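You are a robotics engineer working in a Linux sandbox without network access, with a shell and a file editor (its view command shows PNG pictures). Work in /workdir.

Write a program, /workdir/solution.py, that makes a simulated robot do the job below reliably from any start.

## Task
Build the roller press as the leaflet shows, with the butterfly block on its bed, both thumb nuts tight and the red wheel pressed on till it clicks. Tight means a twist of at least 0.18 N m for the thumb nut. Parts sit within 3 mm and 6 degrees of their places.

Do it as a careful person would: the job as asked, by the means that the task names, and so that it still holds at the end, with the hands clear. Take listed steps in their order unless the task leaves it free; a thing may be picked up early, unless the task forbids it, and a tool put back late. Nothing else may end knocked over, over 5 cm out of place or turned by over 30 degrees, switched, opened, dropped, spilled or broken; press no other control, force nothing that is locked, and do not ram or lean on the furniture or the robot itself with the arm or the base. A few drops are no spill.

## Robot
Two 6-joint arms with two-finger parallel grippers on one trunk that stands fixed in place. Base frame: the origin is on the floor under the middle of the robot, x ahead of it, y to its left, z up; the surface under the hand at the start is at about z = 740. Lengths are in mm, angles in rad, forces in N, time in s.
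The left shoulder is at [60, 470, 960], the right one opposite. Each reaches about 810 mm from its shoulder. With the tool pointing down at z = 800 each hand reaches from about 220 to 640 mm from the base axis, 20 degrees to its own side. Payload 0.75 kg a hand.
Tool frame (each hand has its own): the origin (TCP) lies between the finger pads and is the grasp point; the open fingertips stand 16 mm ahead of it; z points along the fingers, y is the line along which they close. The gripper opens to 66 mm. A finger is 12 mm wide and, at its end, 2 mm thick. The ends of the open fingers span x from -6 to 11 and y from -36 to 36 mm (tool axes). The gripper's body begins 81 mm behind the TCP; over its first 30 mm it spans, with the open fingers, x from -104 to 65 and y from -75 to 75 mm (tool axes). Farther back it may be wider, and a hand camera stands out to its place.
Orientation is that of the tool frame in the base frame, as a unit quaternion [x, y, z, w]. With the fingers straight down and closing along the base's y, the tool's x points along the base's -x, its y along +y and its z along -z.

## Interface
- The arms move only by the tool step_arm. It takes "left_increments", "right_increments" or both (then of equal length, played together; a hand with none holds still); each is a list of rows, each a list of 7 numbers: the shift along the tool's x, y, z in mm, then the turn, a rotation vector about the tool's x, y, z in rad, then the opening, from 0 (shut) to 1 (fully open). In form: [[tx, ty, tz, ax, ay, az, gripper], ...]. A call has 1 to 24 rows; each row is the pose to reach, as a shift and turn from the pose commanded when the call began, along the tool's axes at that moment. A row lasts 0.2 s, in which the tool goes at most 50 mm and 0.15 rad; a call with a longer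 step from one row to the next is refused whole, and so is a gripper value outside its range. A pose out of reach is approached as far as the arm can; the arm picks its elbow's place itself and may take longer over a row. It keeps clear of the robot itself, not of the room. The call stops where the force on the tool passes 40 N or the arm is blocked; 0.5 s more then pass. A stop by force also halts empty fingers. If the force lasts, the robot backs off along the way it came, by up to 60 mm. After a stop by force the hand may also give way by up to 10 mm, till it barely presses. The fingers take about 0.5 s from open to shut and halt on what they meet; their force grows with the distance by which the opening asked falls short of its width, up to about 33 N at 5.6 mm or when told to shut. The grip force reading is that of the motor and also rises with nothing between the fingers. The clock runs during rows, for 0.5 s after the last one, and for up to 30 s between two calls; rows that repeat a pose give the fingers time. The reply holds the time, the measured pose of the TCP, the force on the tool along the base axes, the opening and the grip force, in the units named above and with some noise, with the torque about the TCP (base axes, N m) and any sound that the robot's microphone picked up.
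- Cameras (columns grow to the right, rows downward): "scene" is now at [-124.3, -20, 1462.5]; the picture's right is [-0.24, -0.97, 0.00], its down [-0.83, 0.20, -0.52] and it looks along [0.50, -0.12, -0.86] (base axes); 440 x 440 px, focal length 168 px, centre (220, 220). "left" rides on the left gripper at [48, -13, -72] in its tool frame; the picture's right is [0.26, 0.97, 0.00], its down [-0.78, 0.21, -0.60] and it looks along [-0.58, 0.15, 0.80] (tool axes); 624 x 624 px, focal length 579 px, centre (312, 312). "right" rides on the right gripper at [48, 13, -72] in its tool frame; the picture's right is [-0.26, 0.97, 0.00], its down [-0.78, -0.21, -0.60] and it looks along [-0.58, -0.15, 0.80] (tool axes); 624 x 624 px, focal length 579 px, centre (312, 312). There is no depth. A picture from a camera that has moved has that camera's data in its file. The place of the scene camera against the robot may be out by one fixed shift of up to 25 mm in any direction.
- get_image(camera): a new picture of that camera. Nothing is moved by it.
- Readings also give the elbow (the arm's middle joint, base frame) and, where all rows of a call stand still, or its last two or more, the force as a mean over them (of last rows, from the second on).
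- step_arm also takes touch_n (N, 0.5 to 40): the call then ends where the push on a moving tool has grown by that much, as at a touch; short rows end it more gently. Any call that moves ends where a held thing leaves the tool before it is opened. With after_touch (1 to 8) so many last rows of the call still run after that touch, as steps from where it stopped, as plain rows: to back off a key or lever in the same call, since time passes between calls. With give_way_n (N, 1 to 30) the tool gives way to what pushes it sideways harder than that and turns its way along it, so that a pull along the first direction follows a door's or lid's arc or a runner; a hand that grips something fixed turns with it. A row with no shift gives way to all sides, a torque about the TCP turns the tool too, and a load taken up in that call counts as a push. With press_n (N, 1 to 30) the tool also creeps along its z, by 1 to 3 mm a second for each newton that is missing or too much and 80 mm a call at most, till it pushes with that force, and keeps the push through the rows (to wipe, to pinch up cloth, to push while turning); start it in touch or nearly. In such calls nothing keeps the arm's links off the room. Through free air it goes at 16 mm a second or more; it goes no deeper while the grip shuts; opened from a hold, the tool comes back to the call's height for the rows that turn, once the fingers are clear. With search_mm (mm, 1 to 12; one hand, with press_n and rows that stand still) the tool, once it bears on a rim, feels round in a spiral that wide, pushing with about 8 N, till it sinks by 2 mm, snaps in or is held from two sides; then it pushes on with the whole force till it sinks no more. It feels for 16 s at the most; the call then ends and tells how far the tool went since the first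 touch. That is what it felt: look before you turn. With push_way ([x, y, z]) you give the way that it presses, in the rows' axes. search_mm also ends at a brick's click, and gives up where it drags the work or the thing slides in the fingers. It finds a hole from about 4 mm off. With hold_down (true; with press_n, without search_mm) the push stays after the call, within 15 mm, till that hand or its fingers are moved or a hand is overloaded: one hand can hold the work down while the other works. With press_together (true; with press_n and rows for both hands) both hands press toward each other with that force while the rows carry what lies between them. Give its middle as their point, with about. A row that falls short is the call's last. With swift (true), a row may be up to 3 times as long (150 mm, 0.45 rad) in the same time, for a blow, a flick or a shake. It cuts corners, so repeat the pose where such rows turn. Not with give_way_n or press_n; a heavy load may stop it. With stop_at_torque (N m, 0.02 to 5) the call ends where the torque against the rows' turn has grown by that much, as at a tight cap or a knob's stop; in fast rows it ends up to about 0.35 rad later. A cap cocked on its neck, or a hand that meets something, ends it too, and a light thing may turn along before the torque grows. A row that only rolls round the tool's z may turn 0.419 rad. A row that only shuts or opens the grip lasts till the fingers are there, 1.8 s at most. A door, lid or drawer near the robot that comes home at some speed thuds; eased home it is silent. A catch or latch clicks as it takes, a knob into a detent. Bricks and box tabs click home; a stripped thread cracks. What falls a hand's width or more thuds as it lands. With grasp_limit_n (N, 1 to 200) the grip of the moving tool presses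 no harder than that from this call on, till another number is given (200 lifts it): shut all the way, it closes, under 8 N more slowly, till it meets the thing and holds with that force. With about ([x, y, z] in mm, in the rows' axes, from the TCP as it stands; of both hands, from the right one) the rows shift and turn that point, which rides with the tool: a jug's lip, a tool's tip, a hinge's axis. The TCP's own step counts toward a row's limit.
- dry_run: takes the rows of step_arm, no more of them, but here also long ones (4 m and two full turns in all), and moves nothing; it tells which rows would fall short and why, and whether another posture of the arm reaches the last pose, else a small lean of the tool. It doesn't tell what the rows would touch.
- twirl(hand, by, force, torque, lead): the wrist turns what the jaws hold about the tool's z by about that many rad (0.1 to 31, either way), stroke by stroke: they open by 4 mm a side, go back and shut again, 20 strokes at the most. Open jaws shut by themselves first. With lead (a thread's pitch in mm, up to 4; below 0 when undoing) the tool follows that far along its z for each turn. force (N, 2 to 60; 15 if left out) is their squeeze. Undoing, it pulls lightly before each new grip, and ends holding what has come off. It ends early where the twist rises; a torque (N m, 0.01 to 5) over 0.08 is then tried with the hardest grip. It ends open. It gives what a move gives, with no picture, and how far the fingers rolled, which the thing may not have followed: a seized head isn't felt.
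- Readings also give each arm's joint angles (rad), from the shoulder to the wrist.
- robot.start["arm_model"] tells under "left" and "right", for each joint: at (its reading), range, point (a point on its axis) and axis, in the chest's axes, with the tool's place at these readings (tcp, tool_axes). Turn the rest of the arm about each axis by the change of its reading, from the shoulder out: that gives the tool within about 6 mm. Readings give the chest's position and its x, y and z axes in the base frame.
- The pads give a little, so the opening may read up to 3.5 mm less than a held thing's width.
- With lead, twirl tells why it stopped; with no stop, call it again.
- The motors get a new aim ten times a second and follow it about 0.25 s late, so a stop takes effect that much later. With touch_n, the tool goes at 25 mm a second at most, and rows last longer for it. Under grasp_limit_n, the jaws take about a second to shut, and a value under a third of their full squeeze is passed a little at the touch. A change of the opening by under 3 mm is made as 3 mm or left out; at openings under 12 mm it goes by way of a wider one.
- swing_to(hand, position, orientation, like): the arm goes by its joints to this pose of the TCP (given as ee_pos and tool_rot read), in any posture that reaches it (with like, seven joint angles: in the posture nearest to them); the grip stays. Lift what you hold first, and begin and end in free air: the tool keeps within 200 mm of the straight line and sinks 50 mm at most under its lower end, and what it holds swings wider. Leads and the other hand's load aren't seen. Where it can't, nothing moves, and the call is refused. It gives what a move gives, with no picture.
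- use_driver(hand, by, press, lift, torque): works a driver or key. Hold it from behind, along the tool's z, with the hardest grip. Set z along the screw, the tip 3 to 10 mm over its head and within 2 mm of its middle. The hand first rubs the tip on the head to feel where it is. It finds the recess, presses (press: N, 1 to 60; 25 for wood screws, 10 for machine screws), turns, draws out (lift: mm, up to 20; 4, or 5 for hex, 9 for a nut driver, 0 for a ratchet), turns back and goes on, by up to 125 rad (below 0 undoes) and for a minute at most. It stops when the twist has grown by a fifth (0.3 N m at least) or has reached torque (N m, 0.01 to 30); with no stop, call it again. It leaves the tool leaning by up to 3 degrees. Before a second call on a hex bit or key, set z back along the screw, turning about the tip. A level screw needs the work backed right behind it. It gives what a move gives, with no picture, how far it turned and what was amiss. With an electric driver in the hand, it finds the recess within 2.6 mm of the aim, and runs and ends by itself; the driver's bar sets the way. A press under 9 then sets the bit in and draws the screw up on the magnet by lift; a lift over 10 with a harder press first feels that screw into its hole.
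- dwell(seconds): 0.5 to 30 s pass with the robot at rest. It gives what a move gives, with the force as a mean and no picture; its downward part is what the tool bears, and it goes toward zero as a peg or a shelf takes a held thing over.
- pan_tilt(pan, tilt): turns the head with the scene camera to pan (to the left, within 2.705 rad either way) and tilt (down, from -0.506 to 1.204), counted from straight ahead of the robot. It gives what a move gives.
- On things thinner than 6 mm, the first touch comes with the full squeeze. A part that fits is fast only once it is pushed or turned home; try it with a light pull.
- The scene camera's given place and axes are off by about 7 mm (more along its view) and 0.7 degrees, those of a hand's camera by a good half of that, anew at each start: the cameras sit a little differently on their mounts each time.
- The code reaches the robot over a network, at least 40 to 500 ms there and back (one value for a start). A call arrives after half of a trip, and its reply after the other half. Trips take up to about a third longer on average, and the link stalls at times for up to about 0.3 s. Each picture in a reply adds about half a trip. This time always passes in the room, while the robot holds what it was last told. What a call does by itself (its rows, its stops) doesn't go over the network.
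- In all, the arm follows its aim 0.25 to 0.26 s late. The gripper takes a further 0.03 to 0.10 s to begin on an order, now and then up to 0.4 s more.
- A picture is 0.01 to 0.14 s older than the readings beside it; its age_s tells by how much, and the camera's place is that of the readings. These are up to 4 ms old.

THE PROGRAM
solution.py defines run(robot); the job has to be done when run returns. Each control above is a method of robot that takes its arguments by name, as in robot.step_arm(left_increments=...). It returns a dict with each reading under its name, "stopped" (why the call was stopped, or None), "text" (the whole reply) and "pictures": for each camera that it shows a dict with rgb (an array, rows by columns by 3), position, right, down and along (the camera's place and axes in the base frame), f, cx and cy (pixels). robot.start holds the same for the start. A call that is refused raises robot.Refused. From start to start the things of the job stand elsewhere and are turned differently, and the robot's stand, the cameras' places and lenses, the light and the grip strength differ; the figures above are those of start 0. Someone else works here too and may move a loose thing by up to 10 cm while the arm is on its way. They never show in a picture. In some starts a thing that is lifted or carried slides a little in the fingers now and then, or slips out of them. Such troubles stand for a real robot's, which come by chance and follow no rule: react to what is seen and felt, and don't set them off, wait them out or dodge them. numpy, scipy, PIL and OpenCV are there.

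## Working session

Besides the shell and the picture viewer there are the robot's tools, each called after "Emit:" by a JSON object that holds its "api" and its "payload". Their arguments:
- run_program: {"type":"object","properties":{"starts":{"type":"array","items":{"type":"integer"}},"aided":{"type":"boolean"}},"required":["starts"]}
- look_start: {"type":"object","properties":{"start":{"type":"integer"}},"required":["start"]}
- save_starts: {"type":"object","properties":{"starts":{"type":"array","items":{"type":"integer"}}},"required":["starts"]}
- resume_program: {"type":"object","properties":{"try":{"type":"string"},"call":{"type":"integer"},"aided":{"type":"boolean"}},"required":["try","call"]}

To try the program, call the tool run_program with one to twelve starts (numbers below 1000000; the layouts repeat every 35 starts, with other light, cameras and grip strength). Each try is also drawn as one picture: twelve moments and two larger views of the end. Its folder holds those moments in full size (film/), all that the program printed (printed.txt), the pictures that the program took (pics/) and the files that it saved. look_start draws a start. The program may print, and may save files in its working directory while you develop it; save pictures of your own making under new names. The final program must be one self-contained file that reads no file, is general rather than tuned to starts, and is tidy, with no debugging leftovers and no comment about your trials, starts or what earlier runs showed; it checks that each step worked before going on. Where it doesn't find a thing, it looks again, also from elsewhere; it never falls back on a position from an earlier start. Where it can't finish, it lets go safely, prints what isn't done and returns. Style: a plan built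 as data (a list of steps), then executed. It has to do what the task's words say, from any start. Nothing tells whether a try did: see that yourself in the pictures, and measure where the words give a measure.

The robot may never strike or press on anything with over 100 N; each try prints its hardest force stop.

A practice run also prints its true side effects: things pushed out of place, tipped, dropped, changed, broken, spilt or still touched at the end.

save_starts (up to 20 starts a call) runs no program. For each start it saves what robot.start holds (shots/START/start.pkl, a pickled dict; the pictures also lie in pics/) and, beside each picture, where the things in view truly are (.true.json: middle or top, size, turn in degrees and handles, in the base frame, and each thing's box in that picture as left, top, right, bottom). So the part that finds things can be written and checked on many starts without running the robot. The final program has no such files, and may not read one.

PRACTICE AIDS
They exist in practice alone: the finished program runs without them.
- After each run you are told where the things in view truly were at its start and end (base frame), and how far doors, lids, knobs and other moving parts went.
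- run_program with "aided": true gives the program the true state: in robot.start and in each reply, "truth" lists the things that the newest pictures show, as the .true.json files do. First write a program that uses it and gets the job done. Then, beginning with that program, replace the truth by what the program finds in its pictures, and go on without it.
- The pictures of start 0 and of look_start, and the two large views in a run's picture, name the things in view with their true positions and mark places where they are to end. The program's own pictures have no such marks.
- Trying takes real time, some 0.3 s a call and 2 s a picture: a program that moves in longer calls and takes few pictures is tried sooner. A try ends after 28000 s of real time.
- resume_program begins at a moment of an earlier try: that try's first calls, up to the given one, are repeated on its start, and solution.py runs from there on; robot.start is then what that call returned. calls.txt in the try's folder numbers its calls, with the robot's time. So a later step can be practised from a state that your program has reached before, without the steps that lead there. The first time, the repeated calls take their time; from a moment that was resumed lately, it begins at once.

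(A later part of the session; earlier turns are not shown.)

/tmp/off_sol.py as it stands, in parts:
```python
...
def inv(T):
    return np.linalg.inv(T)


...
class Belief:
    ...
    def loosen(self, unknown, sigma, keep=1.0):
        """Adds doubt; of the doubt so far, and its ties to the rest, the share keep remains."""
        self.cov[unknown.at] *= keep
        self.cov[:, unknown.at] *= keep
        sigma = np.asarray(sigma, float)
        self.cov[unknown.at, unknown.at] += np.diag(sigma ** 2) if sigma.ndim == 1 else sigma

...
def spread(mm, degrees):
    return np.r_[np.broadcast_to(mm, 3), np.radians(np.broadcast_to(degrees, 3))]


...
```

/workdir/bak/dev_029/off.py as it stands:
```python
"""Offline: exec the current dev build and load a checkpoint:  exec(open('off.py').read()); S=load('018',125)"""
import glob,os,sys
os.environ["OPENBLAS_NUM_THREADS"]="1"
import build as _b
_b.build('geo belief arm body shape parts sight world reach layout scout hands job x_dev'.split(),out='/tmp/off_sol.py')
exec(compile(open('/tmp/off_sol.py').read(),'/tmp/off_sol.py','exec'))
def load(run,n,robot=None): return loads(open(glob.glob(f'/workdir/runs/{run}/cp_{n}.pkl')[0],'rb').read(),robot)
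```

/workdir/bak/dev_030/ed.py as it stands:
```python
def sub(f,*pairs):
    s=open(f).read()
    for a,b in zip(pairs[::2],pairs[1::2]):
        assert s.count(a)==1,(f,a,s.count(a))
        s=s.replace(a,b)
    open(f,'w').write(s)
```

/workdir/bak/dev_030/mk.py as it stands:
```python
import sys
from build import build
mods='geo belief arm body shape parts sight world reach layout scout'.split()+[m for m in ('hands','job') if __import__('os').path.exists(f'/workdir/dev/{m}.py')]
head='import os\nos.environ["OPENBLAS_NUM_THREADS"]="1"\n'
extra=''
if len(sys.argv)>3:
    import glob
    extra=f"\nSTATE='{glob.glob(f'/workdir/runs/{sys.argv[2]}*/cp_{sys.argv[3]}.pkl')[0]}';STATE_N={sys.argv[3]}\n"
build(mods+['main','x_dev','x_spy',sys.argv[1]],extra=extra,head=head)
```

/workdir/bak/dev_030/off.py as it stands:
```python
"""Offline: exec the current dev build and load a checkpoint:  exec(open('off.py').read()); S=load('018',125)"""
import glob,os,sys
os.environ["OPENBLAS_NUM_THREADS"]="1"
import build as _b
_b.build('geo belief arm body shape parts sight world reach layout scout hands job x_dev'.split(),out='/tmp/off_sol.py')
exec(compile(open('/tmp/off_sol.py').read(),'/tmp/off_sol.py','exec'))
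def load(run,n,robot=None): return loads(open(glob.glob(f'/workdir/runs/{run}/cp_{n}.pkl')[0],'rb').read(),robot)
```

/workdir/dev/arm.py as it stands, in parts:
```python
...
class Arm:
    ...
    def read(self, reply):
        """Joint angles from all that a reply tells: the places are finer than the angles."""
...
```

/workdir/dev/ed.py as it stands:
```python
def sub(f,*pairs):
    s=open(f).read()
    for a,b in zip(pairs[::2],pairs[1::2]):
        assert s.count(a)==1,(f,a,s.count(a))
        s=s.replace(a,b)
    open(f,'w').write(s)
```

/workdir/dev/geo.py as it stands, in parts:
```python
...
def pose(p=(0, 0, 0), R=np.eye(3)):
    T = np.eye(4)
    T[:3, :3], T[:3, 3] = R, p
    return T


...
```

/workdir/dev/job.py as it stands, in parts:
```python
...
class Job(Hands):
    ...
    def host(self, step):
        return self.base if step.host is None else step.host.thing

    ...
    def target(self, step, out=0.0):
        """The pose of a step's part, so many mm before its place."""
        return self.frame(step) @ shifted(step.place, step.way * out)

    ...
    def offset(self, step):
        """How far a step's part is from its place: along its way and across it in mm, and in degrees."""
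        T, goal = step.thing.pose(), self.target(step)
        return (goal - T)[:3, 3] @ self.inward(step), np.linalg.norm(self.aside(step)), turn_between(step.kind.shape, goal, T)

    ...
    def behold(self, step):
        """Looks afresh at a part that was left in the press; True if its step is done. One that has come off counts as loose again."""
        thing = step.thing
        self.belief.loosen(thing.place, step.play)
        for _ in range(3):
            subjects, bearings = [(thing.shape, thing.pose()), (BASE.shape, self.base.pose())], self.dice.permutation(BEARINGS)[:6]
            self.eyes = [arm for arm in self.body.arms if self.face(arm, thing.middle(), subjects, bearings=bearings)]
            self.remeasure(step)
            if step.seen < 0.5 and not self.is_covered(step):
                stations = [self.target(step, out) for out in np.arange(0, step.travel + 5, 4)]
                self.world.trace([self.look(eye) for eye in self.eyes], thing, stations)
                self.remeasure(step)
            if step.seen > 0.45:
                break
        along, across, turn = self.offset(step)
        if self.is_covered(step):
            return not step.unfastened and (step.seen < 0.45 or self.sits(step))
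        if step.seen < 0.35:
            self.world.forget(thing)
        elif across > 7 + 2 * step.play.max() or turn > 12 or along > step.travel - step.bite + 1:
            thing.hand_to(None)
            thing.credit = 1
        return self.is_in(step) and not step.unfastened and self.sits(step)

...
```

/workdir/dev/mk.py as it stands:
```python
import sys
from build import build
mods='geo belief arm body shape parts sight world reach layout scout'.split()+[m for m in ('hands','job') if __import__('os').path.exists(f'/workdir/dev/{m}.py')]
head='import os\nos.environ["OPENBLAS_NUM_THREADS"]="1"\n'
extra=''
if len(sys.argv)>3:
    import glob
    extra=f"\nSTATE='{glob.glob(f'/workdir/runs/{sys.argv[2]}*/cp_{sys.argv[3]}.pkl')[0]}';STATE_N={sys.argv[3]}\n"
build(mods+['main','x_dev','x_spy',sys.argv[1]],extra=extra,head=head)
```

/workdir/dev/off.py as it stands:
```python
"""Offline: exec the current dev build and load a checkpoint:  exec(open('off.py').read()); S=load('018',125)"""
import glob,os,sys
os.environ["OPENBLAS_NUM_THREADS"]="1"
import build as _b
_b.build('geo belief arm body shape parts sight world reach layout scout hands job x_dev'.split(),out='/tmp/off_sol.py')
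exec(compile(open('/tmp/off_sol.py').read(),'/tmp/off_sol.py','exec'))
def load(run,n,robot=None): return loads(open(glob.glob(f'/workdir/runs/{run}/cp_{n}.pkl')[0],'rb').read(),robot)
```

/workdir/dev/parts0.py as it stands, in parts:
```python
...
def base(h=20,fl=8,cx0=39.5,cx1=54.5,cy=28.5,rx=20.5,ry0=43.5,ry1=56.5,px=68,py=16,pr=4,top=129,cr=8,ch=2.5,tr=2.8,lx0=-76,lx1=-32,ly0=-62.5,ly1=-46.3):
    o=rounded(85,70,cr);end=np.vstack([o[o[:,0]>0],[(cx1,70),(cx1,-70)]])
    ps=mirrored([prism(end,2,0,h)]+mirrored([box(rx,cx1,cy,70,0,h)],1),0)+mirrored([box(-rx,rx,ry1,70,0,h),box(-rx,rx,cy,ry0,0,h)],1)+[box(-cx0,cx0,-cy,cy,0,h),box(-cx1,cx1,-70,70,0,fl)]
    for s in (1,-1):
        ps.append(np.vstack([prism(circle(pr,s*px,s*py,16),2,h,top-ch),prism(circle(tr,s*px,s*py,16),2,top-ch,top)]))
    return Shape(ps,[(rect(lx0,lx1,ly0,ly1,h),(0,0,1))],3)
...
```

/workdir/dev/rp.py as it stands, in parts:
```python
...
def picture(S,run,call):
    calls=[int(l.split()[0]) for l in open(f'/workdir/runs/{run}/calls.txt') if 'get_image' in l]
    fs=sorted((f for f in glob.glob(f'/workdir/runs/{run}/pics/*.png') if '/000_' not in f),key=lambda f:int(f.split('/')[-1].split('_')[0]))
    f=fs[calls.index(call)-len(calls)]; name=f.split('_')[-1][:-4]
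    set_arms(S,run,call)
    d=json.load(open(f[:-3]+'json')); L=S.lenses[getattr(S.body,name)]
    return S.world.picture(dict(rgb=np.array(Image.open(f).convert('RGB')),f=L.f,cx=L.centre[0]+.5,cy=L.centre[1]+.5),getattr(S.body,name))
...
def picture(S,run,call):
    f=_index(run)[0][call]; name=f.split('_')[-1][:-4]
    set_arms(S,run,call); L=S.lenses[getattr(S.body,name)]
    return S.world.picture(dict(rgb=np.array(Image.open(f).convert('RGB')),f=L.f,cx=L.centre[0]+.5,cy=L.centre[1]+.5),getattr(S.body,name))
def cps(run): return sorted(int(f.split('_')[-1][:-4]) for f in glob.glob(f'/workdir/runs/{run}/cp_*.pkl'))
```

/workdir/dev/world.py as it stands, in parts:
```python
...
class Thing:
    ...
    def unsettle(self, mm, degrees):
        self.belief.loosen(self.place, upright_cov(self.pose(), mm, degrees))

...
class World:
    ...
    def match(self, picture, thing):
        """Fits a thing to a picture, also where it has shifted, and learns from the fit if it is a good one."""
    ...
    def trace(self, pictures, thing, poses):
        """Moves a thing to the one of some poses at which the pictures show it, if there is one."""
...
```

View /tmp/a.png

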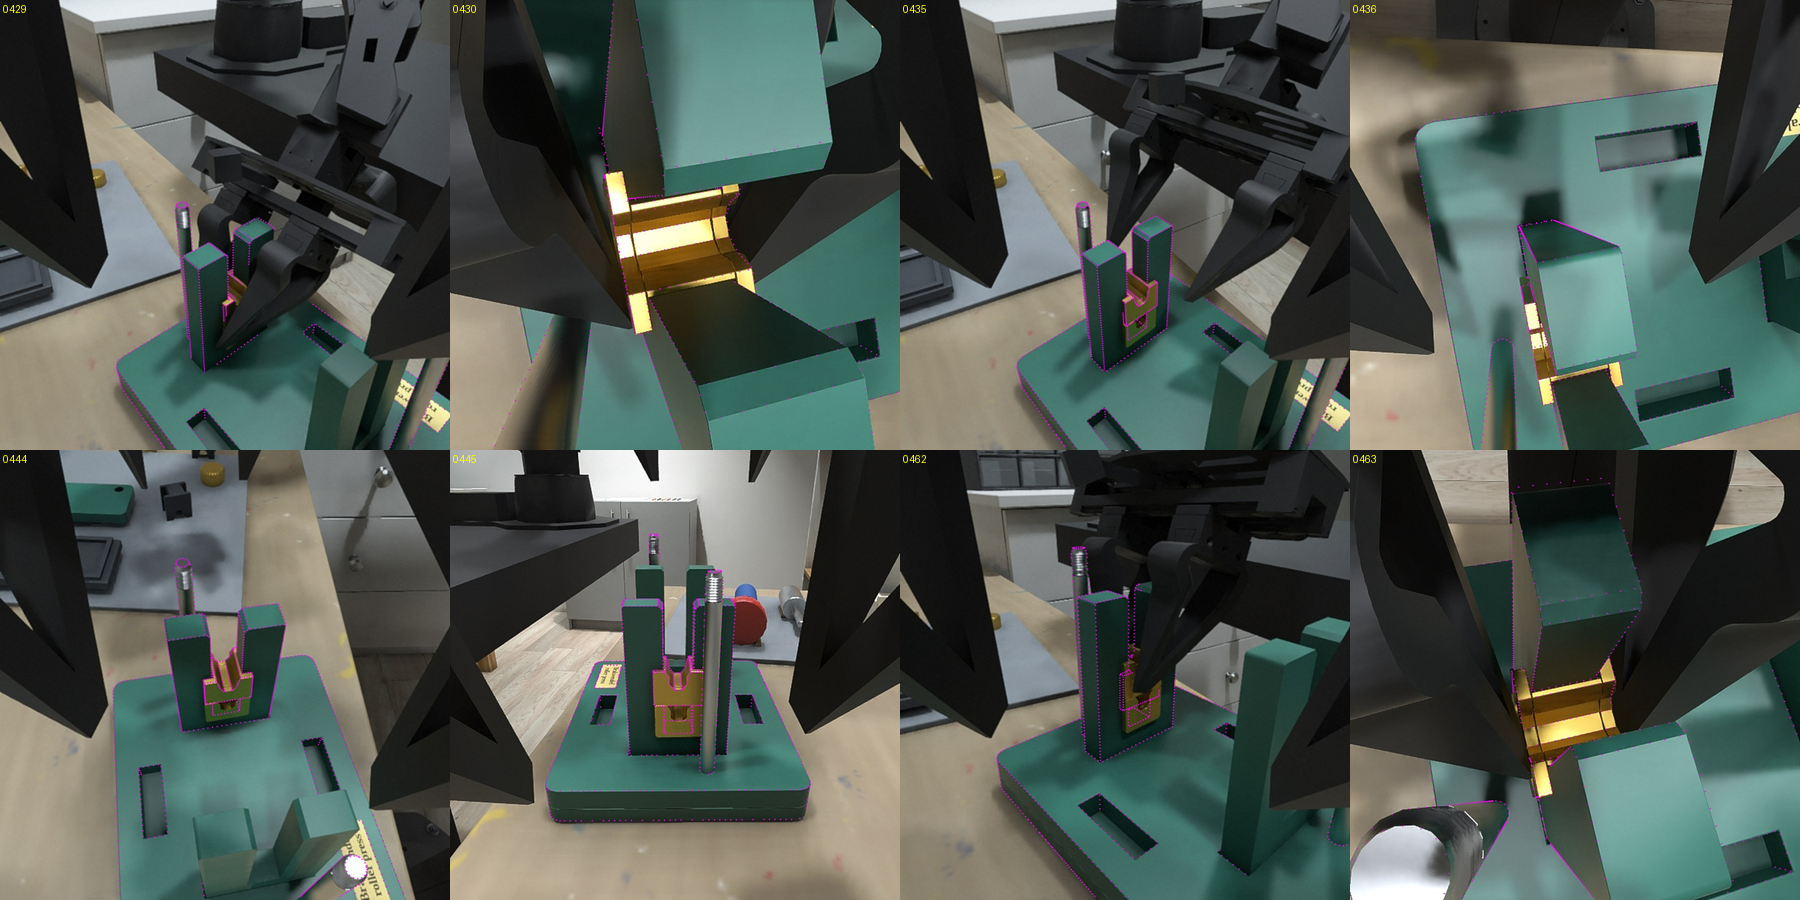

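```bash
cd /workdir/dev && awk '{n=substr($1,2)+0} n>=214 && n<=262' ../runs/030_start39/log.txt | sed 's/base e[0-9]* p[0-9]* s[0-9]* u[0-9]* | //; s/ p[0-9]* / /g' | cut -c1-130 | head -24; grep -n "get_image" ../runs/030_start68/calls.txt | awk -F'[: ]' '$2>728 && $2<770 {printf "%s ",$2}'; awk '{n=substr($1,2)+0} n>=728 && n<=750' ../runs/030_start68/log.txt | cut -c1-130
```

```text
[214 414]    bring 81 ['off -0.5 1.3 81.4 0.3 0.2 -0.2'] F -3.0 12.6 0.0 w 20.5
[215 414]   see r cheek e81 s73 u0 | beari e80 s51 u2 off -0.5 1.0 81.6 0.2 0.2 -0.2
[216 414]   see l cheek e81 s14 u0 | beari e64 s83 u1 off -0.6 1.0 81.5 0.2 0.2 -0.3
[217 417]    adv ['off -0.4 -0.2 64.0 -0.0 0.5 -0.4'] F -0.6 1.1 1.6 w 20.5
[218 417]   see r cheek e81 s63 u0 | beari e81 s29 u1 off -0.4 -0.5 63.7 -1.4 0.5 -0.8
[219 417]   see l cheek e67 s22 u2 | beari e76 s71 u4 off -0.1 -0.1 63.9 -0.4 0.6 -0.5
[219 417]   ENTERED bearing 0.0 0.0 0.0
[219 417] TROUBLE a pose is out of reach
[220 419] release ['off 0.6 0.0 67.8 -0.4 0.5 -0.5'] F -1.6 7.1 -0.4 w 20.5
[224 425] STEP 2 bearing
[229 434]   see l cheek e70 s71 u1 | beari e26 s90 u6 off -0.7 -0.6 65.8 -0.2 0.1 -0.6
[230 434]   see r cheek e70 s68 u4 | beari e23 s80 u7 off -0.5 -0.5 65.8 -0.4 0.4 -0.6
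[236 443]   see l cheek e75 s63 u0 | beari e35 s95 u9 off -0.5 -0.5 65.8 -0.3 0.3 -0.6
[237 443]   see r cheek e73 s68 u1 | beari e24 s90 u4 off -0.3 -0.4 65.8 -0.4 0.4 -0.5
[242 448]   see l cheek e76 s64 u0 | beari e38 s93 u19 off -0.5 -0.6 65.8 -0.2 0.4 -0.5
[243 448]   see r cheek e68 s68 u1 | beari e23 s88 u3 off -0.4 -0.5 65.8 -0.4 0.4 -0.5
[243 448] FORGET bearing 357.4 -81.6 851.7
[243 448] BEHOLD False 2 0.34
731 745 748 751 754 757 760 763 766 769 [729 1239]   took 49.6 -1.1 0.8 1.2 -0.1 -0.4 0.1
[731 1241]   see r bridg e94 p100 s60 u0 498.3 -332.6 772.4 -0.1 0.7 0.1
[734 1254] step_arm {} STOP:stopped in row 8 (right hand): the held thing left the tool; the commanded pose is now the measured on
[734 1254] TROUBLE stopped in row 8 (right hand): the held thing left the tool; the commanded pose is now the measured one
[735 1256] FORGET bridge 337.3 -27.6 892.4
[735 1256] release [] F 4.0 6.4 -1.7 w 0.0
[742 1268] STEP 12 bridge
```

```bash
cd /workdir/dev && cat > /tmp/t.py <<'E'
exec(open('rp.py').read())
import time
def test(run,idx,calls,out):
    cp=max(c for c in cps(run) if c<calls[0]); S=load(run,cp); st=S.steps[idx]
    t=[t for t in S.world.things if t.kind is st.kind and t.carrier is None][0]; st.thing=t
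    t.carrier=S.host(st); t.credit=2; t.place.value=inv(t.carrier.pose())@S.target(st,out); S.belief.loosen(t.place,spread(1,1.5),keep=0)
    pics=[picture(S,run,c) for c in calls]
    for p in pics: S.base.unsettle((1,1,0),(0,0,.5)); S.world.match(p,S.base); S.world.match(p,S.host(st))
    t0=time.time(); S.world.trace(pics,t,[S.target(st,o) for o in np.arange(0,st.travel+5,4)])
    fits=[S.world.match(p,t) for p in pics]
    print(run,idx,np.round(S.offset(st),1),[f and (round(f.quality,2),round(f.share,2)) for f in fits],round(time.time()-t0,1))
test('030_start39',2,[229,230],65)
test('030_start39',2,[236,237],65)
test('030_start39',2,[242,243],40)
test('030_start39',3,[236,237],0)
test('030_start39',3,[444,445],0)
test('030_start39',4,[444,445],0)
test('030_start39',5,[444,445],0)
test('030_start39',10,[444,445],0)
test('030_start39',11,[444,445],0)
test('030_start39',13,[444,445],0)
test('030_start39',14,[444,445],0)
E
python3 - < /tmp/t.py
```

```text
030_start39 2 [0.1 0.5 1.1] [(np.float64(0.74), 0.6), (np.float64(0.88), 0.56)] 1.6
030_start39 2 [0.4 0.3 1.7] [(np.float64(0.69), 0.43), (np.float64(0.88), 0.56)] 1.5
030_start39 2 [1.4 0.9 1.1] [(np.float64(0.17), 0.13), (np.float64(0.88), 0.56)] 1.5
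030_start39 3 [0.1 0.  0. ] [(np.float64(0.31), 0.37), (np.float64(0.37), 0.17)] 1.1
030_start39 3 [0.1 0.  0. ] [(np.float64(0.22), 0.57), (np.float64(0.25), 0.6)] 1.7
030_start39 4 [0. 0. 0.] [(np.float64(0.2), 0.76), (np.float64(0.18), 0.49)] 1.7
030_start39 5 [-0.  0.  0.] [(np.float64(0.1), 0.95), (np.float64(0.24), 0.72)] 0.7
030_start39 10 [0. 0. 0.] [(np.float64(0.2), 0.54), (np.float64(0.4), 0.67)] 0.9
030_start39 11 [0. 0. 0.] [(np.float64(0.26), 0.65), (np.float64(0.12), 0.73)] 1.0
030_start39 13 [0. 0. 0.] [(np.float64(0.08), 1.0), (np.float64(0.3), 1.0)] 0.5
030_start39 14 [-0.  0.  0.] [(np.float64(0.25), 0.61), (np.float64(0.14), 1.0)] 0.4
```

```bash
cd /workdir/dev && cat > /tmp/t.py <<'E'
from ed import sub
sub('job.py','''        if step.seen < 0.35:
            self.world.forget''','''        if step.seen < 0.43:
            self.world.forget''')
E
python3 - < /tmp/t.py; python3 mk.py x_try && cp -r /workdir/dev /workdir/bak/dev_031 && python3 -c "
import ast;ast.parse(open('/workdir/solution.py').read())" && grep -n "def wind_on" -A22 job.py
```

```text
334:    def wind_on(self, step, arm, twists, need):
335-        """Turns a nut on by a stroke, in shorter strides as it nears its seat, while the hand stays over it. Notes the twists."""
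336-        self.body.relax(arm)
337-        self.body.grip(arm, 0)
338-        if abs(arm.width - step.thing.width) > 4:
339-            raise Trouble(f"the {step.kind.name} is not between the fingers")
340-        way, height, first = self.inward(step), self.offset(step)[0], len(twists)
341-        self.body.strive({arm: arm.pressing(arm.q, way * (4 if height > 5.5 else 1.5))})
342-        hub = apply(inv(arm.tool()), step.thing.middle()) * (1, 0, 0) + PAD[:3, 3] * (0, 0, 1)
343-        start = apply(arm.tool(), hub)
344-        while arm.aim[5] < STROKE - 0.05 and not proves(twists, *need):
345-            loaded = max(twists[-2:]) > SNUG[0]
346-            self.body.orbit(arm, min(arm.aim[5] + (0.28 if loaded else 0.56 if height < 1.9 else 1.12), STROKE), hub, way)
347-            twists.append(-arm.twist)
348-            drift = np.linalg.norm(np.cross(apply(arm.tool(), hub) - start, way))
349-            if drift > 2.5 and max(twists[-2:]) > SNUG[0] or drift > 3.5 and len(twists) > first + 2:
350-                break
351-
352-    def centre_on(self, step, arm):
353-        """Sets the open fingers square round a nut."""
354-        for _ in range(3):
355-            T = arm.tool() @ PAD
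356-            lean = np.cross(T[:3, 2], self.inward(step))
```

Emit:
{"api": "run_program", "payload": {"starts": [71,73,75,76,77,78,79,82,83,85,86,88], "aided": true}}

```text
start 71: the program ran to its end; ended at 2130 s after 1353 calls; force stops 0; side effects: none; picture: runs/031_start71/film.png
truly, at the start (base frame, mm): press base middle [412.0, -84.0, 805.0], turned 110.0 degrees; slotted cheek middle [502.0, 270.0, 796.0], turned -90.0 degrees; brass bearing middle [281.0, 256.0, 756.0], turned -54.0 degrees; pressure block middle [435.0, -220.0, 753.0], turned -168.0 degrees; bed rest middle [527.0, 110.0, 777.0], turned -90.0 degrees; slotted cheek middle [502.0, 205.0, 796.0], turned -90.0 degrees; brass bearing middle [307.0, 314.0, 754.0], turned -137.0 degrees; pressure block middle [316.0, -364.0, 759.0], turned -62.0 degrees; bed rest middle [472.0, 110.0, 777.0], turned -90.0 degrees; drive roller middle [407.0, 202.0, 761.0], turned 180.0 degrees; top roller middle [347.0, 220.0, 761.0], turned -179.0 degrees; press bed middle [447.0, -295.0, 759.0], turned -90.0 degrees; butterfly printing block middle [709.0, -435.0, 747.0], turned 161.0 degrees; press bridge middle [447.0, -382.0, 758.0], turned 0.0 degrees; thumb nut middle [311.0, -316.0, 753.0], turned -121.0 degrees; thumb nut middle [303.0, -443.0, 753.0], turned -87.0 degrees
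truly, at the end (base frame, mm): press base middle [308.0, -46.0, 805.0], turned 90.0 degrees; slotted cheek middle [308.0, 1.0, 800.0], turned 90.0 degrees; bed rest middle [358.0, -47.0, 781.0], turned -90.0 degrees; slotted cheek middle [307.0, -93.0, 800.0], turned -90.0 degrees; brass bearing middle [308.0, 2.0, 786.0], turned -90.0 degrees; pressure block middle [308.0, 1.0, 835.0], turned -90.0 degrees; bed rest middle [258.0, -46.0, 781.0], turned 90.0 degrees; drive roller middle [308.0, -28.0, 790.0], turned -1.0 degrees; top roller middle [308.0, -48.0, 828.0], turned 175.0 degrees; press bed middle [307.0, -47.0, 811.0], turned 90.0 degrees; butterfly printing block middle [363.0, -48.0, 820.0], turned 90.0 degrees; press bridge middle [308.0, -46.0, 855.0], turned 89.0 degrees; thumb nut middle [292.0, 22.0, 867.0], turned -6.0 degrees; thumb nut middle [323.0, -114.0, 867.0], turned 75.0 degrees; hand wheel middle [309.0, 47.0, 790.0], turned 180.0 degrees; fittings board middle [402.0, -380.0, 746.0], turned -90.0 degrees
Trying again: the thumb nut is not where it was
Trying again: the thumb nut does not sit right
Trying again: the wheel does not sit right
Trying again: the wheel does not sit right
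Trying again: the wheel does not sit right
Trying again: the wheel does not sit right
left: 0

start 73: the program ran to its end; ended at 1663 s after 1125 calls; force stops 0; side effects: none; picture: runs/031_start73/film.png
truly, at the start (base frame, mm): press base middle [404.0, -48.0, 805.0], turned 131.0 degrees; slotted cheek middle [522.0, 317.0, 796.0], turned -100.0 degrees; brass bearing middle [321.0, 355.0, 756.0], turned -66.0 degrees; pressure block middle [298.0, -236.0, 759.0], turned -81.0 degrees; bed rest middle [518.0, 155.0, 777.0], turned -100.0 degrees; slotted cheek middle [511.0, 253.0, 796.0], turned -100.0 degrees; brass bearing middle [319.0, 126.0, 754.0], turned -80.0 degrees; pressure block middle [297.0, -468.0, 756.0], turned 115.0 degrees; bed rest middle [464.0, 165.0, 777.0], turned -100.0 degrees; drive roller middle [417.0, 267.0, 761.0], turned 169.0 degrees; top roller middle [361.0, 295.0, 761.0], turned 170.0 degrees; press bed middle [399.0, -513.0, 750.0], turned -141.0 degrees; butterfly printing block middle [513.0, -461.0, 752.0], turned -130.0 degrees; press bridge middle [447.0, -332.0, 758.0], turned 0.0 degrees; thumb nut middle [329.0, -386.0, 753.0], turned -72.0 degrees; hand wheel middle [334.0, 174.0, 771.0], turned 156.0 degrees
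truly, at the end (base frame, mm): press base middle [312.0, -39.0, 805.0], turned 96.0 degrees; slotted cheek middle [318.0, -86.0, 800.0], turned 96.0 degrees; pressure block middle [307.0, 7.0, 835.0], turned 96.0 degrees; bed rest middle [362.0, -33.0, 781.0], turned -84.0 degrees; slotted cheek middle [307.0, 7.0, 800.0], turned 96.0 degrees; brass bearing middle [308.0, 7.0, 786.0], turned -84.0 degrees; bed rest middle [262.0, -44.0, 781.0], turned 96.0 degrees; drive roller middle [311.0, -21.0, 790.0], turned -7.0 degrees; top roller middle [313.0, -39.0, 828.0], turned -175.0 degrees; press bed middle [313.0, -38.0, 811.0], turned 96.0 degrees; butterfly printing block middle [368.0, -33.0, 820.0], turned 96.0 degrees; press bridge middle [312.0, -39.0, 855.0], turned 96.0 degrees; thumb nut middle [289.0, 27.0, 867.0], turned 100.0 degrees; thumb nut middle [336.0, -105.0, 867.0], turned -99.0 degrees; hand wheel middle [303.0, 53.0, 790.0], turned 2.0 degrees; fittings board middle [402.0, -330.0, 746.0], turned -90.0 degrees
left: 0

start 75: the program ran to its end; ended at 1245 s after 815 calls; force stops 0; side effects: none; picture: runs/031_start75/film.png
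truly, at the start (base frame, mm): press base middle [535.0, -116.0, 805.0], turned -16.0 degrees; slotted cheek middle [552.0, 270.0, 796.0], turned -90.0 degrees; brass bearing middle [458.0, 65.0, 756.0], turned 129.0 degrees; pressure block middle [366.0, -301.0, 759.0], turned 167.0 degrees; bed rest middle [577.0, 110.0, 777.0], turned -90.0 degrees; slotted cheek middle [552.0, 205.0, 796.0], turned -90.0 degrees; brass bearing middle [291.0, 183.0, 753.0], turned -19.0 degrees; pressure block middle [350.0, -226.0, 753.0], turned 15.0 degrees; bed rest middle [522.0, 110.0, 777.0], turned -90.0 degrees; drive roller middle [457.0, 202.0, 761.0], turned 179.0 degrees; top roller middle [397.0, 220.0, 761.0], turned -180.0 degrees; press bed middle [497.0, -295.0, 759.0], turned -90.0 degrees; butterfly printing block middle [710.0, -426.0, 747.0], turned -133.0 degrees; press bridge middle [497.0, -382.0, 758.0], turned 0.0 degrees; thumb nut middle [362.0, -482.0, 753.0], turned 4.0 degrees; thumb nut middle [437.0, -479.0, 753.0], turned 13.0 degrees
truly, at the end (base frame, mm): press base middle [336.0, -66.0, 805.0], turned -82.0 degrees; slotted cheek middle [330.0, -20.0, 800.0], turned 98.0 degrees; brass bearing middle [343.0, -112.0, 786.0], turned 98.0 degrees; pressure block middle [366.0, -301.0, 759.0], turned 167.0 degrees; bed rest middle [289.0, -88.0, 782.0], turned 98.0 degrees; slotted cheek middle [342.0, -112.0, 800.0], turned -82.0 degrees; brass bearing middle [330.0, -20.0, 786.0], turned 98.0 degrees; pressure block middle [350.0, -226.0, 753.0], turned 15.0 degrees; bed rest middle [386.0, -59.0, 781.0], turned -82.0 degrees; drive roller middle [339.0, -84.0, 790.0], turned 8.0 degrees; top roller middle [397.0, 220.0, 761.0],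 turned 0.0 degrees; press bed middle [497.0, -295.0, 759.0], turned -90.0 degrees; butterfly printing block middle [710.0, -426.0, 747.0], turned -133.0 degrees; press bridge middle [497.0, -382.0, 758.0], turned 0.0 degrees; thumb nut middle [362.0, -482.0, 753.0], turned 4.0 degrees; thumb nut middle [437.0, -479.0, 753.0], turned 13.0 degrees
Trying again: the bed rest is not where it was
Trying again: a pose is out of reach
Trying again: the bed rest does not sit right
Trying again: the bed rest does not sit right
Trying again: the bed rest is not between the fingers
left: 17 fit the bed rest

start 76: the program ran to its end; ended at 2312 s after 1249 calls; force stops 0; side effects: none; picture: runs/031_start76/film.png
truly, at the start (base frame, mm): press base middle [500.0, -8.0, 805.0], turned 178.0 degrees; slotted cheek middle [557.0, 328.0, 796.0], turned -94.0 degrees; brass bearing middle [345.0, 243.0, 756.0], turned 166.0 degrees; pressure block middle [421.0, -530.0, 753.0], turned -105.0 degrees; bed rest middle [570.0, 167.0, 777.0], turned -94.0 degrees; slotted cheek middle [552.0, 264.0, 796.0], turned -94.0 degrees; brass bearing middle [397.0, 132.0, 756.0], turned -98.0 degrees; pressure block middle [388.0, -170.0, 753.0], turned -160.0 degrees; bed rest middle [515.0, 171.0, 777.0], turned -94.0 degrees; drive roller middle [457.0, 268.0, 761.0], turned 175.0 degrees; top roller middle [399.0, 291.0, 761.0], turned 176.0 degrees; press bed middle [497.0, -245.0, 759.0], turned -90.0 degrees; butterfly printing block middle [647.0, -431.0, 747.0], turned -112.0 degrees; press bridge middle [497.0, -332.0, 758.0], turned 0.0 degrees; thumb nut middle [369.0, -446.0, 753.0], turned -20.0 degrees; thumb nut middle [437.0, -175.0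, 747.0], turned -83.0 degrees
truly, at the end (base frame, mm): press base middle [338.0, -59.0, 805.0], turned 105.0 degrees; slotted cheek middle [350.0, -105.0, 800.0], turned 105.0 degrees; brass bearing middle [326.0, -14.0, 786.0], turned -76.0 degrees; pressure block middle [326.0, -14.0, 835.0], turned -76.0 degrees; bed rest middle [386.0, -47.0, 781.0], turned -75.0 degrees; slotted cheek middle [326.0, -14.0, 800.0], turned 104.0 degrees; bed rest middle [290.0, -72.0, 781.0], turned 105.0 degrees; drive roller middle [334.0, -42.0, 790.0], turned -166.0 degrees; top roller middle [338.0, -59.0, 828.0], turned -165.0 degrees; press bed middle [339.0, -58.0, 811.0], turned 105.0 degrees; butterfly printing block middle [393.0, -44.0, 820.0], turned 105.0 degrees; press bridge middle [338.0, -60.0, 855.0], turned 104.0 degrees; thumb nut middle [305.0, 2.0, 867.0], turned 107.0 degrees; thumb nut middle [370.0, -121.0, 867.0], turned 165.0 degrees; hand wheel middle [315.0, 30.0, 790.0], turned -166.0 degrees; fittings board middle [452.0, -330.0, 746.0], turned -90.0 degrees
Trying again: the bed rest does not sit right
left: 0

start 77: the program ran to its end; ended at 2291 s after 1240 calls; force stops 0; side effects: none; picture: runs/031_start77/film.png
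truly, at the start (base frame, mm): press base middle [503.0, -46.0, 805.0], turned -166.0 degrees; slotted cheek middle [545.0, 333.0, 796.0], turned -89.0 degrees; brass bearing middle [323.0, 104.0, 754.0], turned -65.0 degrees; pressure block middle [367.0, -419.0, 759.0], turned -145.0 degrees; bed rest middle [573.0, 173.0, 777.0], turned -89.0 degrees; slotted cheek middle [546.0, 268.0, 796.0], turned -89.0 degrees; brass bearing middle [454.0, 117.0, 756.0], turned -57.0 degrees; pressure block middle [380.0, -190.0, 750.0], turned 121.0 degrees; bed rest middle [518.0, 172.0, 777.0], turned -89.0 degrees; drive roller middle [451.0, 263.0, 761.0], turned 180.0 degrees; top roller middle [391.0, 280.0, 761.0], turned -179.0 degrees; press bed middle [497.0, -245.0, 759.0], turned -90.0 degrees; butterfly printing block middle [586.0, -436.0, 753.0], turned -61.0 degrees; press bridge middle [497.0, -332.0, 758.0], turned 0.0 degrees; thumb nut middle [496.0, -170.0, 747.0], turned -73.0 degrees; thumb nut middle [445.0, -509.0, 747.0], turned -175.0 degrees
truly, at the end (base frame, mm): press base middle [334.0, -20.0, 805.0], turned -102.0 degrees; slotted cheek middle [324.0, -66.0, 800.0], turned 78.0 degrees; brass bearing middle [344.0, 26.0, 786.0], turned -102.0 degrees; pressure block middle [324.0, -66.0, 835.0], turned -102.0 degrees; bed rest middle [285.0, -10.0, 781.0], turned 78.0 degrees; slotted cheek middle [344.0, 26.0, 800.0], turned 78.0 degrees; brass bearing middle [324.0, -66.0, 786.0], turned 78.0 degrees; pressure block middle [344.0, 26.0, 835.0], turned 78.0 degrees; drive roller middle [330.0, -37.0, 790.0], turned -12.0 degrees; top roller middle [335.0, -19.0, 828.0], turned -16.0 degrees; press bed middle [333.0, -21.0, 811.0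], turned -102.0 degrees; butterfly printing block middle [279.0, -9.0, 820.0], turned -102.0 degrees; press bridge middle [333.0, -21.0, 855.0], turned 78.0 degrees; thumb nut middle [333.0, 49.0, 867.0], turned 17.0 degrees; thumb nut middle [336.0, -90.0, 867.0], turned 46.0 degrees; hand wheel middle [315.0, -111.0, 790.0], turned 168.0 degrees
Trying again: the cheek has slid in the fingers
left: 0

start 78: the program ran to its end; ended at 436 s after 186 calls; force stops 1, the hardest at 43 N; side effects: none; picture: runs/031_start78/film.png
truly, at the start (base frame, mm): press base middle [531.0, -43.0, 805.0], turned 157.0 degrees; pressure block middle [456.0, -514.0, 753.0], turned -109.0 degrees; bed rest middle [675.0, 190.0, 777.0], turned -86.0 degrees; slotted cheek middle [643.0, 283.0, 796.0], turned -86.0 degrees; brass bearing middle [394.0, 133.0, 754.0], turned -108.0 degrees; bed rest middle [620.0, 186.0, 777.0], turned -86.0 degrees; drive roller middle [549.0, 273.0, 761.0], turned -177.0 degrees; top roller middle [488.0, 287.0, 761.0], turned -175.0 degrees; press bed middle [597.0, -245.0, 759.0], turned -90.0 degrees; butterfly printing block middle [665.0, -463.0, 752.0], turned 162.0 degrees; press bridge middle [597.0, -332.0, 758.0], turned 0.0 degrees; thumb nut middle [592.0, -449.0, 753.0], turned 22.0 degrees; thumb nut middle [453.0, -461.0, 752.0], turned 30.0 degrees; hand wheel middle [491.0, 162.0, 771.0], turned 170.0 degrees; fittings board middle [552.0, -330.0, 746.0], turned -90.0 degrees; roller board middle [545.0, 251.0, 747.0], turned -86.0 degrees
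truly, at the end (base frame, mm): press base middle [377.0, 10.0, 804.0], turned 151.0 degrees; slotted cheek middle [639.0, 348.0, 796.0], turned -86.0 degrees; pressure block middle [456.0, -514.0, 753.0], turned -109.0 degrees; bed rest middle [675.0, 190.0, 777.0], turned -86.0 degrees; slotted cheek middle [643.0, 283.0, 796.0], turned -86.0 degrees; brass bearing middle [394.0, 133.0, 754.0], turned -108.0 degrees; bed rest middle [620.0, 186.0, 777.0], turned -86.0 degrees; drive roller middle [549.0, 273.0, 761.0], turned -177.0 degrees; top roller middle [488.0, 287.0, 761.0], turned -175.0 degrees; press bed middle [597.0, -245.0, 759.0], turned -90.0 degrees; butterfly printing block middle [665.0, -463.0, 752.0], turned 162.0 degrees; press bridge middle [597.0, -332.0, 758.0], turned 0.0 degrees; thumb nut middle [592.0, -449.0, 753.0], turned 22.0 degrees; thumb nut middle [453.0, -461.0, 752.0], turned 30.0 degrees; hand wheel middle [491.0, 162.0, 771.0], turned 170.0 degrees; fittings board middle [552.0, -330.0, 746.0], turned -90.0 degrees
Trying again: stopped in row 5 (right hand): the arm was blocked; the commanded pose is now the measured one
Trying again: stopped in row 11 (left hand): the arm was blocked; the commanded pose is now the measured one
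Trying again: stopped in row 7 (left hand): the held thing left the tool; the commanded pose is now the measured one
Trying again: the base is not where it was
Trying again: stopped in row 4 (right hand): the force on the tool passed its limit at 43 N (the readings are from after the stop); the commanded pose is now the measured one
left: 25 bring the base within reach

start 79: the program ran to its end; ended at 1861 s after 1128 calls; force stops 0; side effects: none; picture: runs/031_start79/film.png
truly, at the start (base frame, mm): press base middle [503.0, -36.0, 805.0], turned 147.0 degrees; slotted cheek middle [552.0, 320.0, 796.0], turned -90.0 degrees; brass bearing middle [312.0, 338.0, 756.0], turned -133.0 degrees; pressure block middle [510.0, -525.0, 753.0], turned -171.0 degrees; bed rest middle [577.0, 160.0, 777.0], turned -90.0 degrees; slotted cheek middle [552.0, 255.0, 796.0], turned -90.0 degrees; brass bearing middle [480.0, 125.0, 756.0], turned -104.0 degrees; pressure block middle [449.0, -512.0, 753.0], turned -114.0 degrees; bed rest middle [522.0, 160.0, 777.0], turned -90.0 degrees; drive roller middle [457.0, 252.0, 761.0], turned 179.0 degrees; top roller middle [397.0, 270.0, 761.0], turned -179.0 degrees; press bed middle [495.0, -219.0, 759.0], turned -99.0 degrees; butterfly printing block middle [594.0, -396.0, 752.0], turned -24.0 degrees; press bridge middle [480.0, -323.0, 758.0], turned 0.0 degrees; thumb nut middle [404.0, -405.0, 753.0], turned 8.0 degrees; thumb nut middle [479.0, -420.0, 753.0], turned -120.0 degrees
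truly, at the end (base frame, mm): press base middle [307.0, -28.0, 805.0], turned 95.0 degrees; slotted cheek middle [312.0, -75.0, 800.0], turned 95.0 degrees; pressure block middle [303.0, 19.0, 835.0], turned 95.0 degrees; bed rest middle [357.0, -23.0, 781.0], turned -85.0 degrees; slotted cheek middle [303.0, 19.0, 800.0], turned 95.0 degrees; brass bearing middle [303.0, 19.0, 786.0], turned 96.0 degrees; bed rest middle [257.0, -32.0, 781.0], turned 95.0 degrees; drive roller middle [306.0, -9.0, 790.0], turned -10.0 degrees; top roller middle [307.0, -26.0, 828.0], turned -172.0 degrees; press bed middle [307.0, -27.0, 811.0], turned 95.0 degrees; butterfly printing block middle [362.0, -22.0, 820.0], turned 95.0 degrees; press bridge middle [308.0, -27.0, 855.0], turned 95.0 degrees; thumb nut middle [329.0, -94.0, 867.0], turned -158.0 degrees; thumb nut middle [285.0, 39.0, 867.0], turned 36.0 degrees; hand wheel middle [298.0, 65.0, 790.0], turned -174.0 degrees; fittings board middle [435.0, -321.0, 746.0], turned -90.0 degrees
Trying again: stopped in row 9 (left hand): the held thing left the tool; the commanded pose is now the measured one
Trying again: the arm fell short of its pose
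left: 0

start 82: the program ran to its end; ended at 1052 s after 572 calls; force stops 0; side effects: none; picture: runs/031_start82/film.png
truly, at the start (base frame, mm): press base middle [458.0, -35.0, 805.0], turned 29.0 degrees; slotted cheek middle [551.0, 326.0, 796.0], turned -90.0 degrees; brass bearing middle [483.0, 144.0, 756.0], turned 76.0 degrees; bed rest middle [576.0, 166.0, 777.0], turned -90.0 degrees; slotted cheek middle [551.0, 261.0, 796.0], turned -90.0 degrees; pressure block middle [352.0, -321.0, 759.0], turned -47.0 degrees; bed rest middle [521.0, 166.0, 777.0], turned -90.0 degrees; drive roller middle [456.0, 258.0, 761.0], turned 179.0 degrees; top roller middle [396.0, 276.0, 761.0], turned -180.0 degrees; press bed middle [497.0, -245.0, 759.0], turned -90.0 degrees; butterfly printing block middle [668.0, -372.0, 747.0], turned 117.0 degrees; press bridge middle [497.0, -332.0, 758.0], turned 0.0 degrees; thumb nut middle [395.0, -386.0, 753.0], turned -92.0 degrees; hand wheel middle [391.0, 152.0, 771.0], turned 166.0 degrees; roller board middle [451.0, 236.0, 747.0], turned -90.0 degrees; fittings board middle [452.0, -330.0, 746.0], turned -90.0 degrees
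truly, at the end (base frame, mm): press base middle [326.0, -3.0, 805.0], turned 66.0 degrees; slotted cheek middle [306.0, -45.0, 800.0], turned 66.0 degrees; brass bearing middle [331.0, 109.0, 757.0], turned -90.0 degrees; pressure block middle [488.0, -523.0, 753.0], turned -40.0 degrees; bed rest middle [576.0, 166.0, 777.0], turned -90.0 degrees; slotted cheek middle [345.0, 40.0, 800.0], turned -114.0 degrees; brass bearing middle [345.0, 40.0, 786.0], turned -113.0 degrees; pressure block middle [352.0, -321.0, 759.0], turned -47.0 degrees; bed rest middle [521.0, 166.0, 777.0], turned -90.0 degrees; drive roller middle [456.0, 258.0, 761.0], turned 178.0 degrees; top roller middle [396.0, 276.0, 761.0], turned 180.0 degrees; press bed middle [497.0, -245.0, 759.0], turned -90.0 degrees; butterfly printing block middle [668.0, -372.0, 747.0], turned 117.0 degrees; press bridge middle [497.0, -332.0, 758.0], turned 0.0 degrees; thumb nut middle [395.0, -386.0, 753.0], turned -92.0 degrees; hand wheel middle [391.0, 152.0, 771.0], turned 164.0 degrees
Trying again: stopped in row 3 (right hand): the held thing left the tool; the commanded pose is now the measured one
Trying again: the base has moved
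Trying again: stopped in row 6 (left hand): the held thing left the tool; the commanded pose is now the measured one
Trying again: no bearing is to be seen
Trying again: no way to grip the bearing
Trying again: the bearing is not where it was
Trying again: no bearing is to be seen
Trying again: no way to grip the bearing
left: 21 fit the bearing

start 83: the program ran to its end; ended at 1809 s after 1177 calls; force stops 0; side effects: none; picture: runs/031_start83/film.png
truly, at the start (base frame, mm): press base middle [534.0, -33.0, 805.0], turned 67.0 degrees; slotted cheek middle [552.0, 320.0, 796.0], turned -90.0 degrees; brass bearing middle [333.0, 325.0, 756.0], turned 95.0 degrees; pressure block middle [502.0, -505.0, 753.0], turned 69.0 degrees; bed rest middle [577.0, 160.0, 777.0], turned -90.0 degrees; slotted cheek middle [552.0, 255.0, 796.0], turned -90.0 degrees; brass bearing middle [291.0, 358.0, 753.0], turned -172.0 degrees; pressure block middle [371.0, -388.0, 759.0], turned -166.0 degrees; bed rest middle [522.0, 160.0, 777.0], turned -90.0 degrees; drive roller middle [457.0, 252.0, 761.0], turned 179.0 degrees; top roller middle [397.0, 270.0, 761.0], turned -179.0 degrees; press bed middle [464.0, -216.0, 759.0], turned -101.0 degrees; butterfly printing block middle [605.0, -410.0, 751.0], turned 28.0 degrees; press bridge middle [493.0, -311.0, 758.0], turned -2.0 degrees; thumb nut middle [341.0, -232.0, 753.0], turned 88.0 degrees; thumb nut middle [378.0, -331.0, 753.0], turned 138.0 degrees
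truly, at the end (base frame, mm): press base middle [338.0, -57.0, 805.0], turned 81.0 degrees; slotted cheek middle [345.0, -10.0, 800.0], turned 81.0 degrees; bed rest middle [387.0, -64.0, 781.0], turned -99.0 degrees; slotted cheek middle [331.0, -103.0, 800.0], turned -99.0 degrees; brass bearing middle [345.0, -10.0, 786.0], turned -99.0 degrees; bed rest middle [288.0, -49.0, 781.0], turned -99.0 degrees; drive roller middle [340.0, -39.0, 790.0], turned -9.0 degrees; top roller middle [338.0, -56.0, 828.0], turned -11.0 degrees; press bed middle [338.0, -56.0, 811.0], turned 81.0 degrees; butterfly printing block middle [394.0, -64.0, 820.0], turned 81.0 degrees; press bridge middle [338.0, -56.0, 855.0], turned 81.0 degrees; thumb nut middle [343.0, -126.0, 867.0], turned -14.0 degrees; thumb nut middle [332.0, 13.0, 867.0], turned 145.0 degrees; hand wheel middle [351.0, 35.0, 790.0], turned -35.0 degrees; fittings board middle [448.0, -307.0, 746.0], turned -92.0 degrees; roller board middle [453.0, 230.0, 747.0], turned -90.0 degrees
Trying again: the arm fell short of its pose
Trying again: no way to grip the bearing
left: 0

start 85: the program ran to its end; ended at 1982 s after 1165 calls; force stops 0; side effects: none; picture: runs/031_start85/film.png
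truly, at the start (base frame, mm): press base middle [424.0, -86.0, 805.0], turned -130.0 degrees; slotted cheek middle [552.0, 270.0, 796.0], turned -90.0 degrees; brass bearing middle [350.0, 135.0, 756.0], turned 131.0 degrees; pressure block middle [511.0, -228.0, 753.0], turned 159.0 degrees; bed rest middle [577.0, 110.0, 777.0], turned -90.0 degrees; slotted cheek middle [552.0, 205.0, 796.0], turned -90.0 degrees; brass bearing middle [488.0, 314.0, 754.0], turned 33.0 degrees; pressure block middle [340.0, -390.0, 759.0], turned -27.0 degrees; bed rest middle [522.0, 110.0, 777.0], turned -90.0 degrees; drive roller middle [457.0, 202.0, 761.0], turned 179.0 degrees; top roller middle [397.0, 220.0, 761.0], turned -179.0 degrees; press bed middle [497.0, -295.0, 759.0], turned -90.0 degrees; butterfly printing block middle [726.0, -472.0, 747.0], turned 100.0 degrees; press bridge middle [497.0, -382.0, 758.0], turned 0.0 degrees; thumb nut middle [496.0, -561.0, 747.0], turned 57.0 degrees; thumb nut middle [494.0, -454.0, 753.0], turned 163.0 degrees
truly, at the end (base frame, mm): press base middle [318.0, -43.0, 805.0], turned -89.0 degrees; slotted cheek middle [317.0, 4.0, 800.0], turned -89.0 degrees; bed rest middle [268.0, -44.0, 781.0], turned -89.0 degrees; slotted cheek middle [319.0, -90.0, 800.0], turned -89.0 degrees; brass bearing middle [317.0, 4.0, 786.0], turned 91.0 degrees; pressure block middle [317.0, 4.0, 835.0], turned -89.0 degrees; bed rest middle [368.0, -43.0, 781.0], turned -89.0 degrees; drive roller middle [318.0, -60.0, 790.0], turned 1.0 degrees; top roller middle [318.0, -43.0, 828.0], turned -178.0 degrees; press bed middle [318.0, -44.0, 811.0], turned -89.0 degrees; butterfly printing block middle [262.0, -44.0, 820.0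], turned -89.0 degrees; press bridge middle [317.0, -44.0, 855.0], turned -89.0 degrees; thumb nut middle [335.0, -111.0, 867.0], turned 92.0 degrees; thumb nut middle [301.0, 25.0, 867.0], turned -30.0 degrees; hand wheel middle [319.0, -135.0, 790.0], turned -179.0 degrees; fittings board middle [452.0, -380.0, 746.0], turned -90.0 degrees
left: 0

start 86: the program ran to its end; ended at 1918 s after 1231 calls; force stops 0; side effects: none; picture: runs/031_start86/film.png
truly, at the start (base frame, mm): press base middle [452.0, -99.0, 805.0], turned 126.0 degrees; slotted cheek middle [562.0, 279.0, 796.0], turned -96.0 degrees; brass bearing middle [345.0, 297.0, 756.0], turned -34.0 degrees; pressure block middle [472.0, -487.0, 759.0], turned 27.0 degrees; bed rest middle [569.0, 118.0, 777.0], turned -96.0 degrees; slotted cheek middle [555.0, 215.0, 796.0], turned -96.0 degrees; brass bearing middle [300.0, 84.0, 754.0], turned 98.0 degrees; pressure block middle [347.0, -556.0, 753.0], turned -108.0 degrees; bed rest middle [515.0, 123.0, 777.0], turned -96.0 degrees; drive roller middle [460.0, 222.0, 761.0], turned 173.0 degrees; top roller middle [402.0, 246.0, 761.0], turned 174.0 degrees; press bed middle [497.0, -295.0, 759.0], turned -90.0 degrees; butterfly printing block middle [561.0, -482.0, 753.0], turned 23.0 degrees; press bridge middle [497.0, -382.0, 758.0], turned 0.0 degrees; thumb nut middle [377.0, -241.0, 747.0], turned 166.0 degrees; thumb nut middle [366.0, -439.0, 753.0], turned -129.0 degrees
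truly, at the end (base frame, mm): press base middle [348.0, -65.0, 805.0], turned 89.0 degrees; slotted cheek middle [349.0, -18.0, 800.0], turned 89.0 degrees; brass bearing middle [349.0, -18.0, 786.0], turned -91.0 degrees; bed rest middle [398.0, -65.0, 781.0], turned -91.0 degrees; slotted cheek middle [348.0, -112.0, 800.0], turned -91.0 degrees; pressure block middle [349.0, -18.0, 835.0], turned -91.0 degrees; bed rest middle [298.0, -64.0, 781.0], turned -91.0 degrees; drive roller middle [348.0, -48.0, 790.0], turned -1.0 degrees; top roller middle [348.0, -64.0, 828.0], turned -164.0 degrees; press bed middle [347.0, -64.0, 811.0], turned 89.0 degrees; butterfly printing block middle [404.0, -64.0, 820.0], turned 89.0 degrees; press bridge middle [348.0, -64.0, 855.0], turned -91.0 degrees; thumb nut middle [333.0, 4.0, 867.0], turned 57.0 degrees; thumb nut middle [363.0, -133.0, 867.0], turned 58.0 degrees; hand wheel middle [349.0, 27.0, 790.0], turned -5.0 degrees; fittings board middle [452.0, -380.0, 746.0], turned -90.0 degrees
Trying again: the top roller does not sit right
Trying again: the pressure block lies otherwise than it seemed
left: 0

start 88: the program ran to its end; ended at 1849 s after 1143 calls; force stops 0; side effects: none; picture: runs/031_start88/film.png
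truly, at the start (base frame, mm): press base middle [435.0, -43.0, 805.0], turned -139.0 degrees; slotted cheek middle [552.0, 320.0, 796.0], turned -90.0 degrees; brass bearing middle [317.0, 362.0, 754.0], turned 93.0 degrees; pressure block middle [482.0, -415.0, 759.0], turned -90.0 degrees; bed rest middle [577.0, 160.0, 777.0], turned -90.0 degrees; slotted cheek middle [552.0, 255.0, 796.0], turned -90.0 degrees; brass bearing middle [447.0, 364.0, 754.0], turned 2.0 degrees; pressure block middle [517.0, -502.0, 753.0], turned -23.0 degrees; bed rest middle [522.0, 160.0, 777.0], turned -90.0 degrees; drive roller middle [457.0, 252.0, 761.0], turned 179.0 degrees; top roller middle [397.0, 270.0, 761.0], turned -179.0 degrees; press bed middle [520.0, -258.0, 759.0], turned -87.0 degrees; butterfly printing block middle [673.0, -384.0, 747.0], turned -137.0 degrees; press bridge middle [497.0, -332.0, 758.0], turned 0.0 degrees; thumb nut middle [423.0, -482.0, 747.0], turned -8.0 degrees; thumb nut middle [362.0, -526.0, 747.0], turned -122.0 degrees
truly, at the end (base frame, mm): press base middle [324.0, -13.0, 805.0], turned -104.0 degrees; slotted cheek middle [336.0, 34.0, 800.0], turned -104.0 degrees; brass bearing middle [335.0, 34.0, 786.0], turned -103.0 degrees; pressure block middle [336.0, 33.0, 835.0], turned -104.0 degrees; bed rest middle [276.0, -1.0, 781.0], turned -104.0 degrees; slotted cheek middle [313.0, -58.0, 800.0], turned -104.0 degrees; brass bearing middle [313.0, -58.0, 786.0], turned -103.0 degrees; pressure block middle [313.0, -58.0, 835.0], turned 76.0 degrees; drive roller middle [320.0, -29.0, 790.0], turned -13.0 degrees; top roller middle [325.0, -13.0, 828.0], turned -14.0 degrees; press bed middle [324.0, -13.0,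 811.0], turned -104.0 degrees; butterfly printing block middle [271.0, 1.0, 820.0], turned -104.0 degrees; press bridge middle [324.0, -12.0, 855.0], turned 76.0 degrees; thumb nut middle [323.0, -82.0, 867.0], turned 177.0 degrees; thumb nut middle [325.0, 57.0, 867.0], turned -157.0 degrees; hand wheel middle [303.0, -102.0, 790.0], turned 167.0 degrees
Trying again: no way to grip the bridge
left: 0
```

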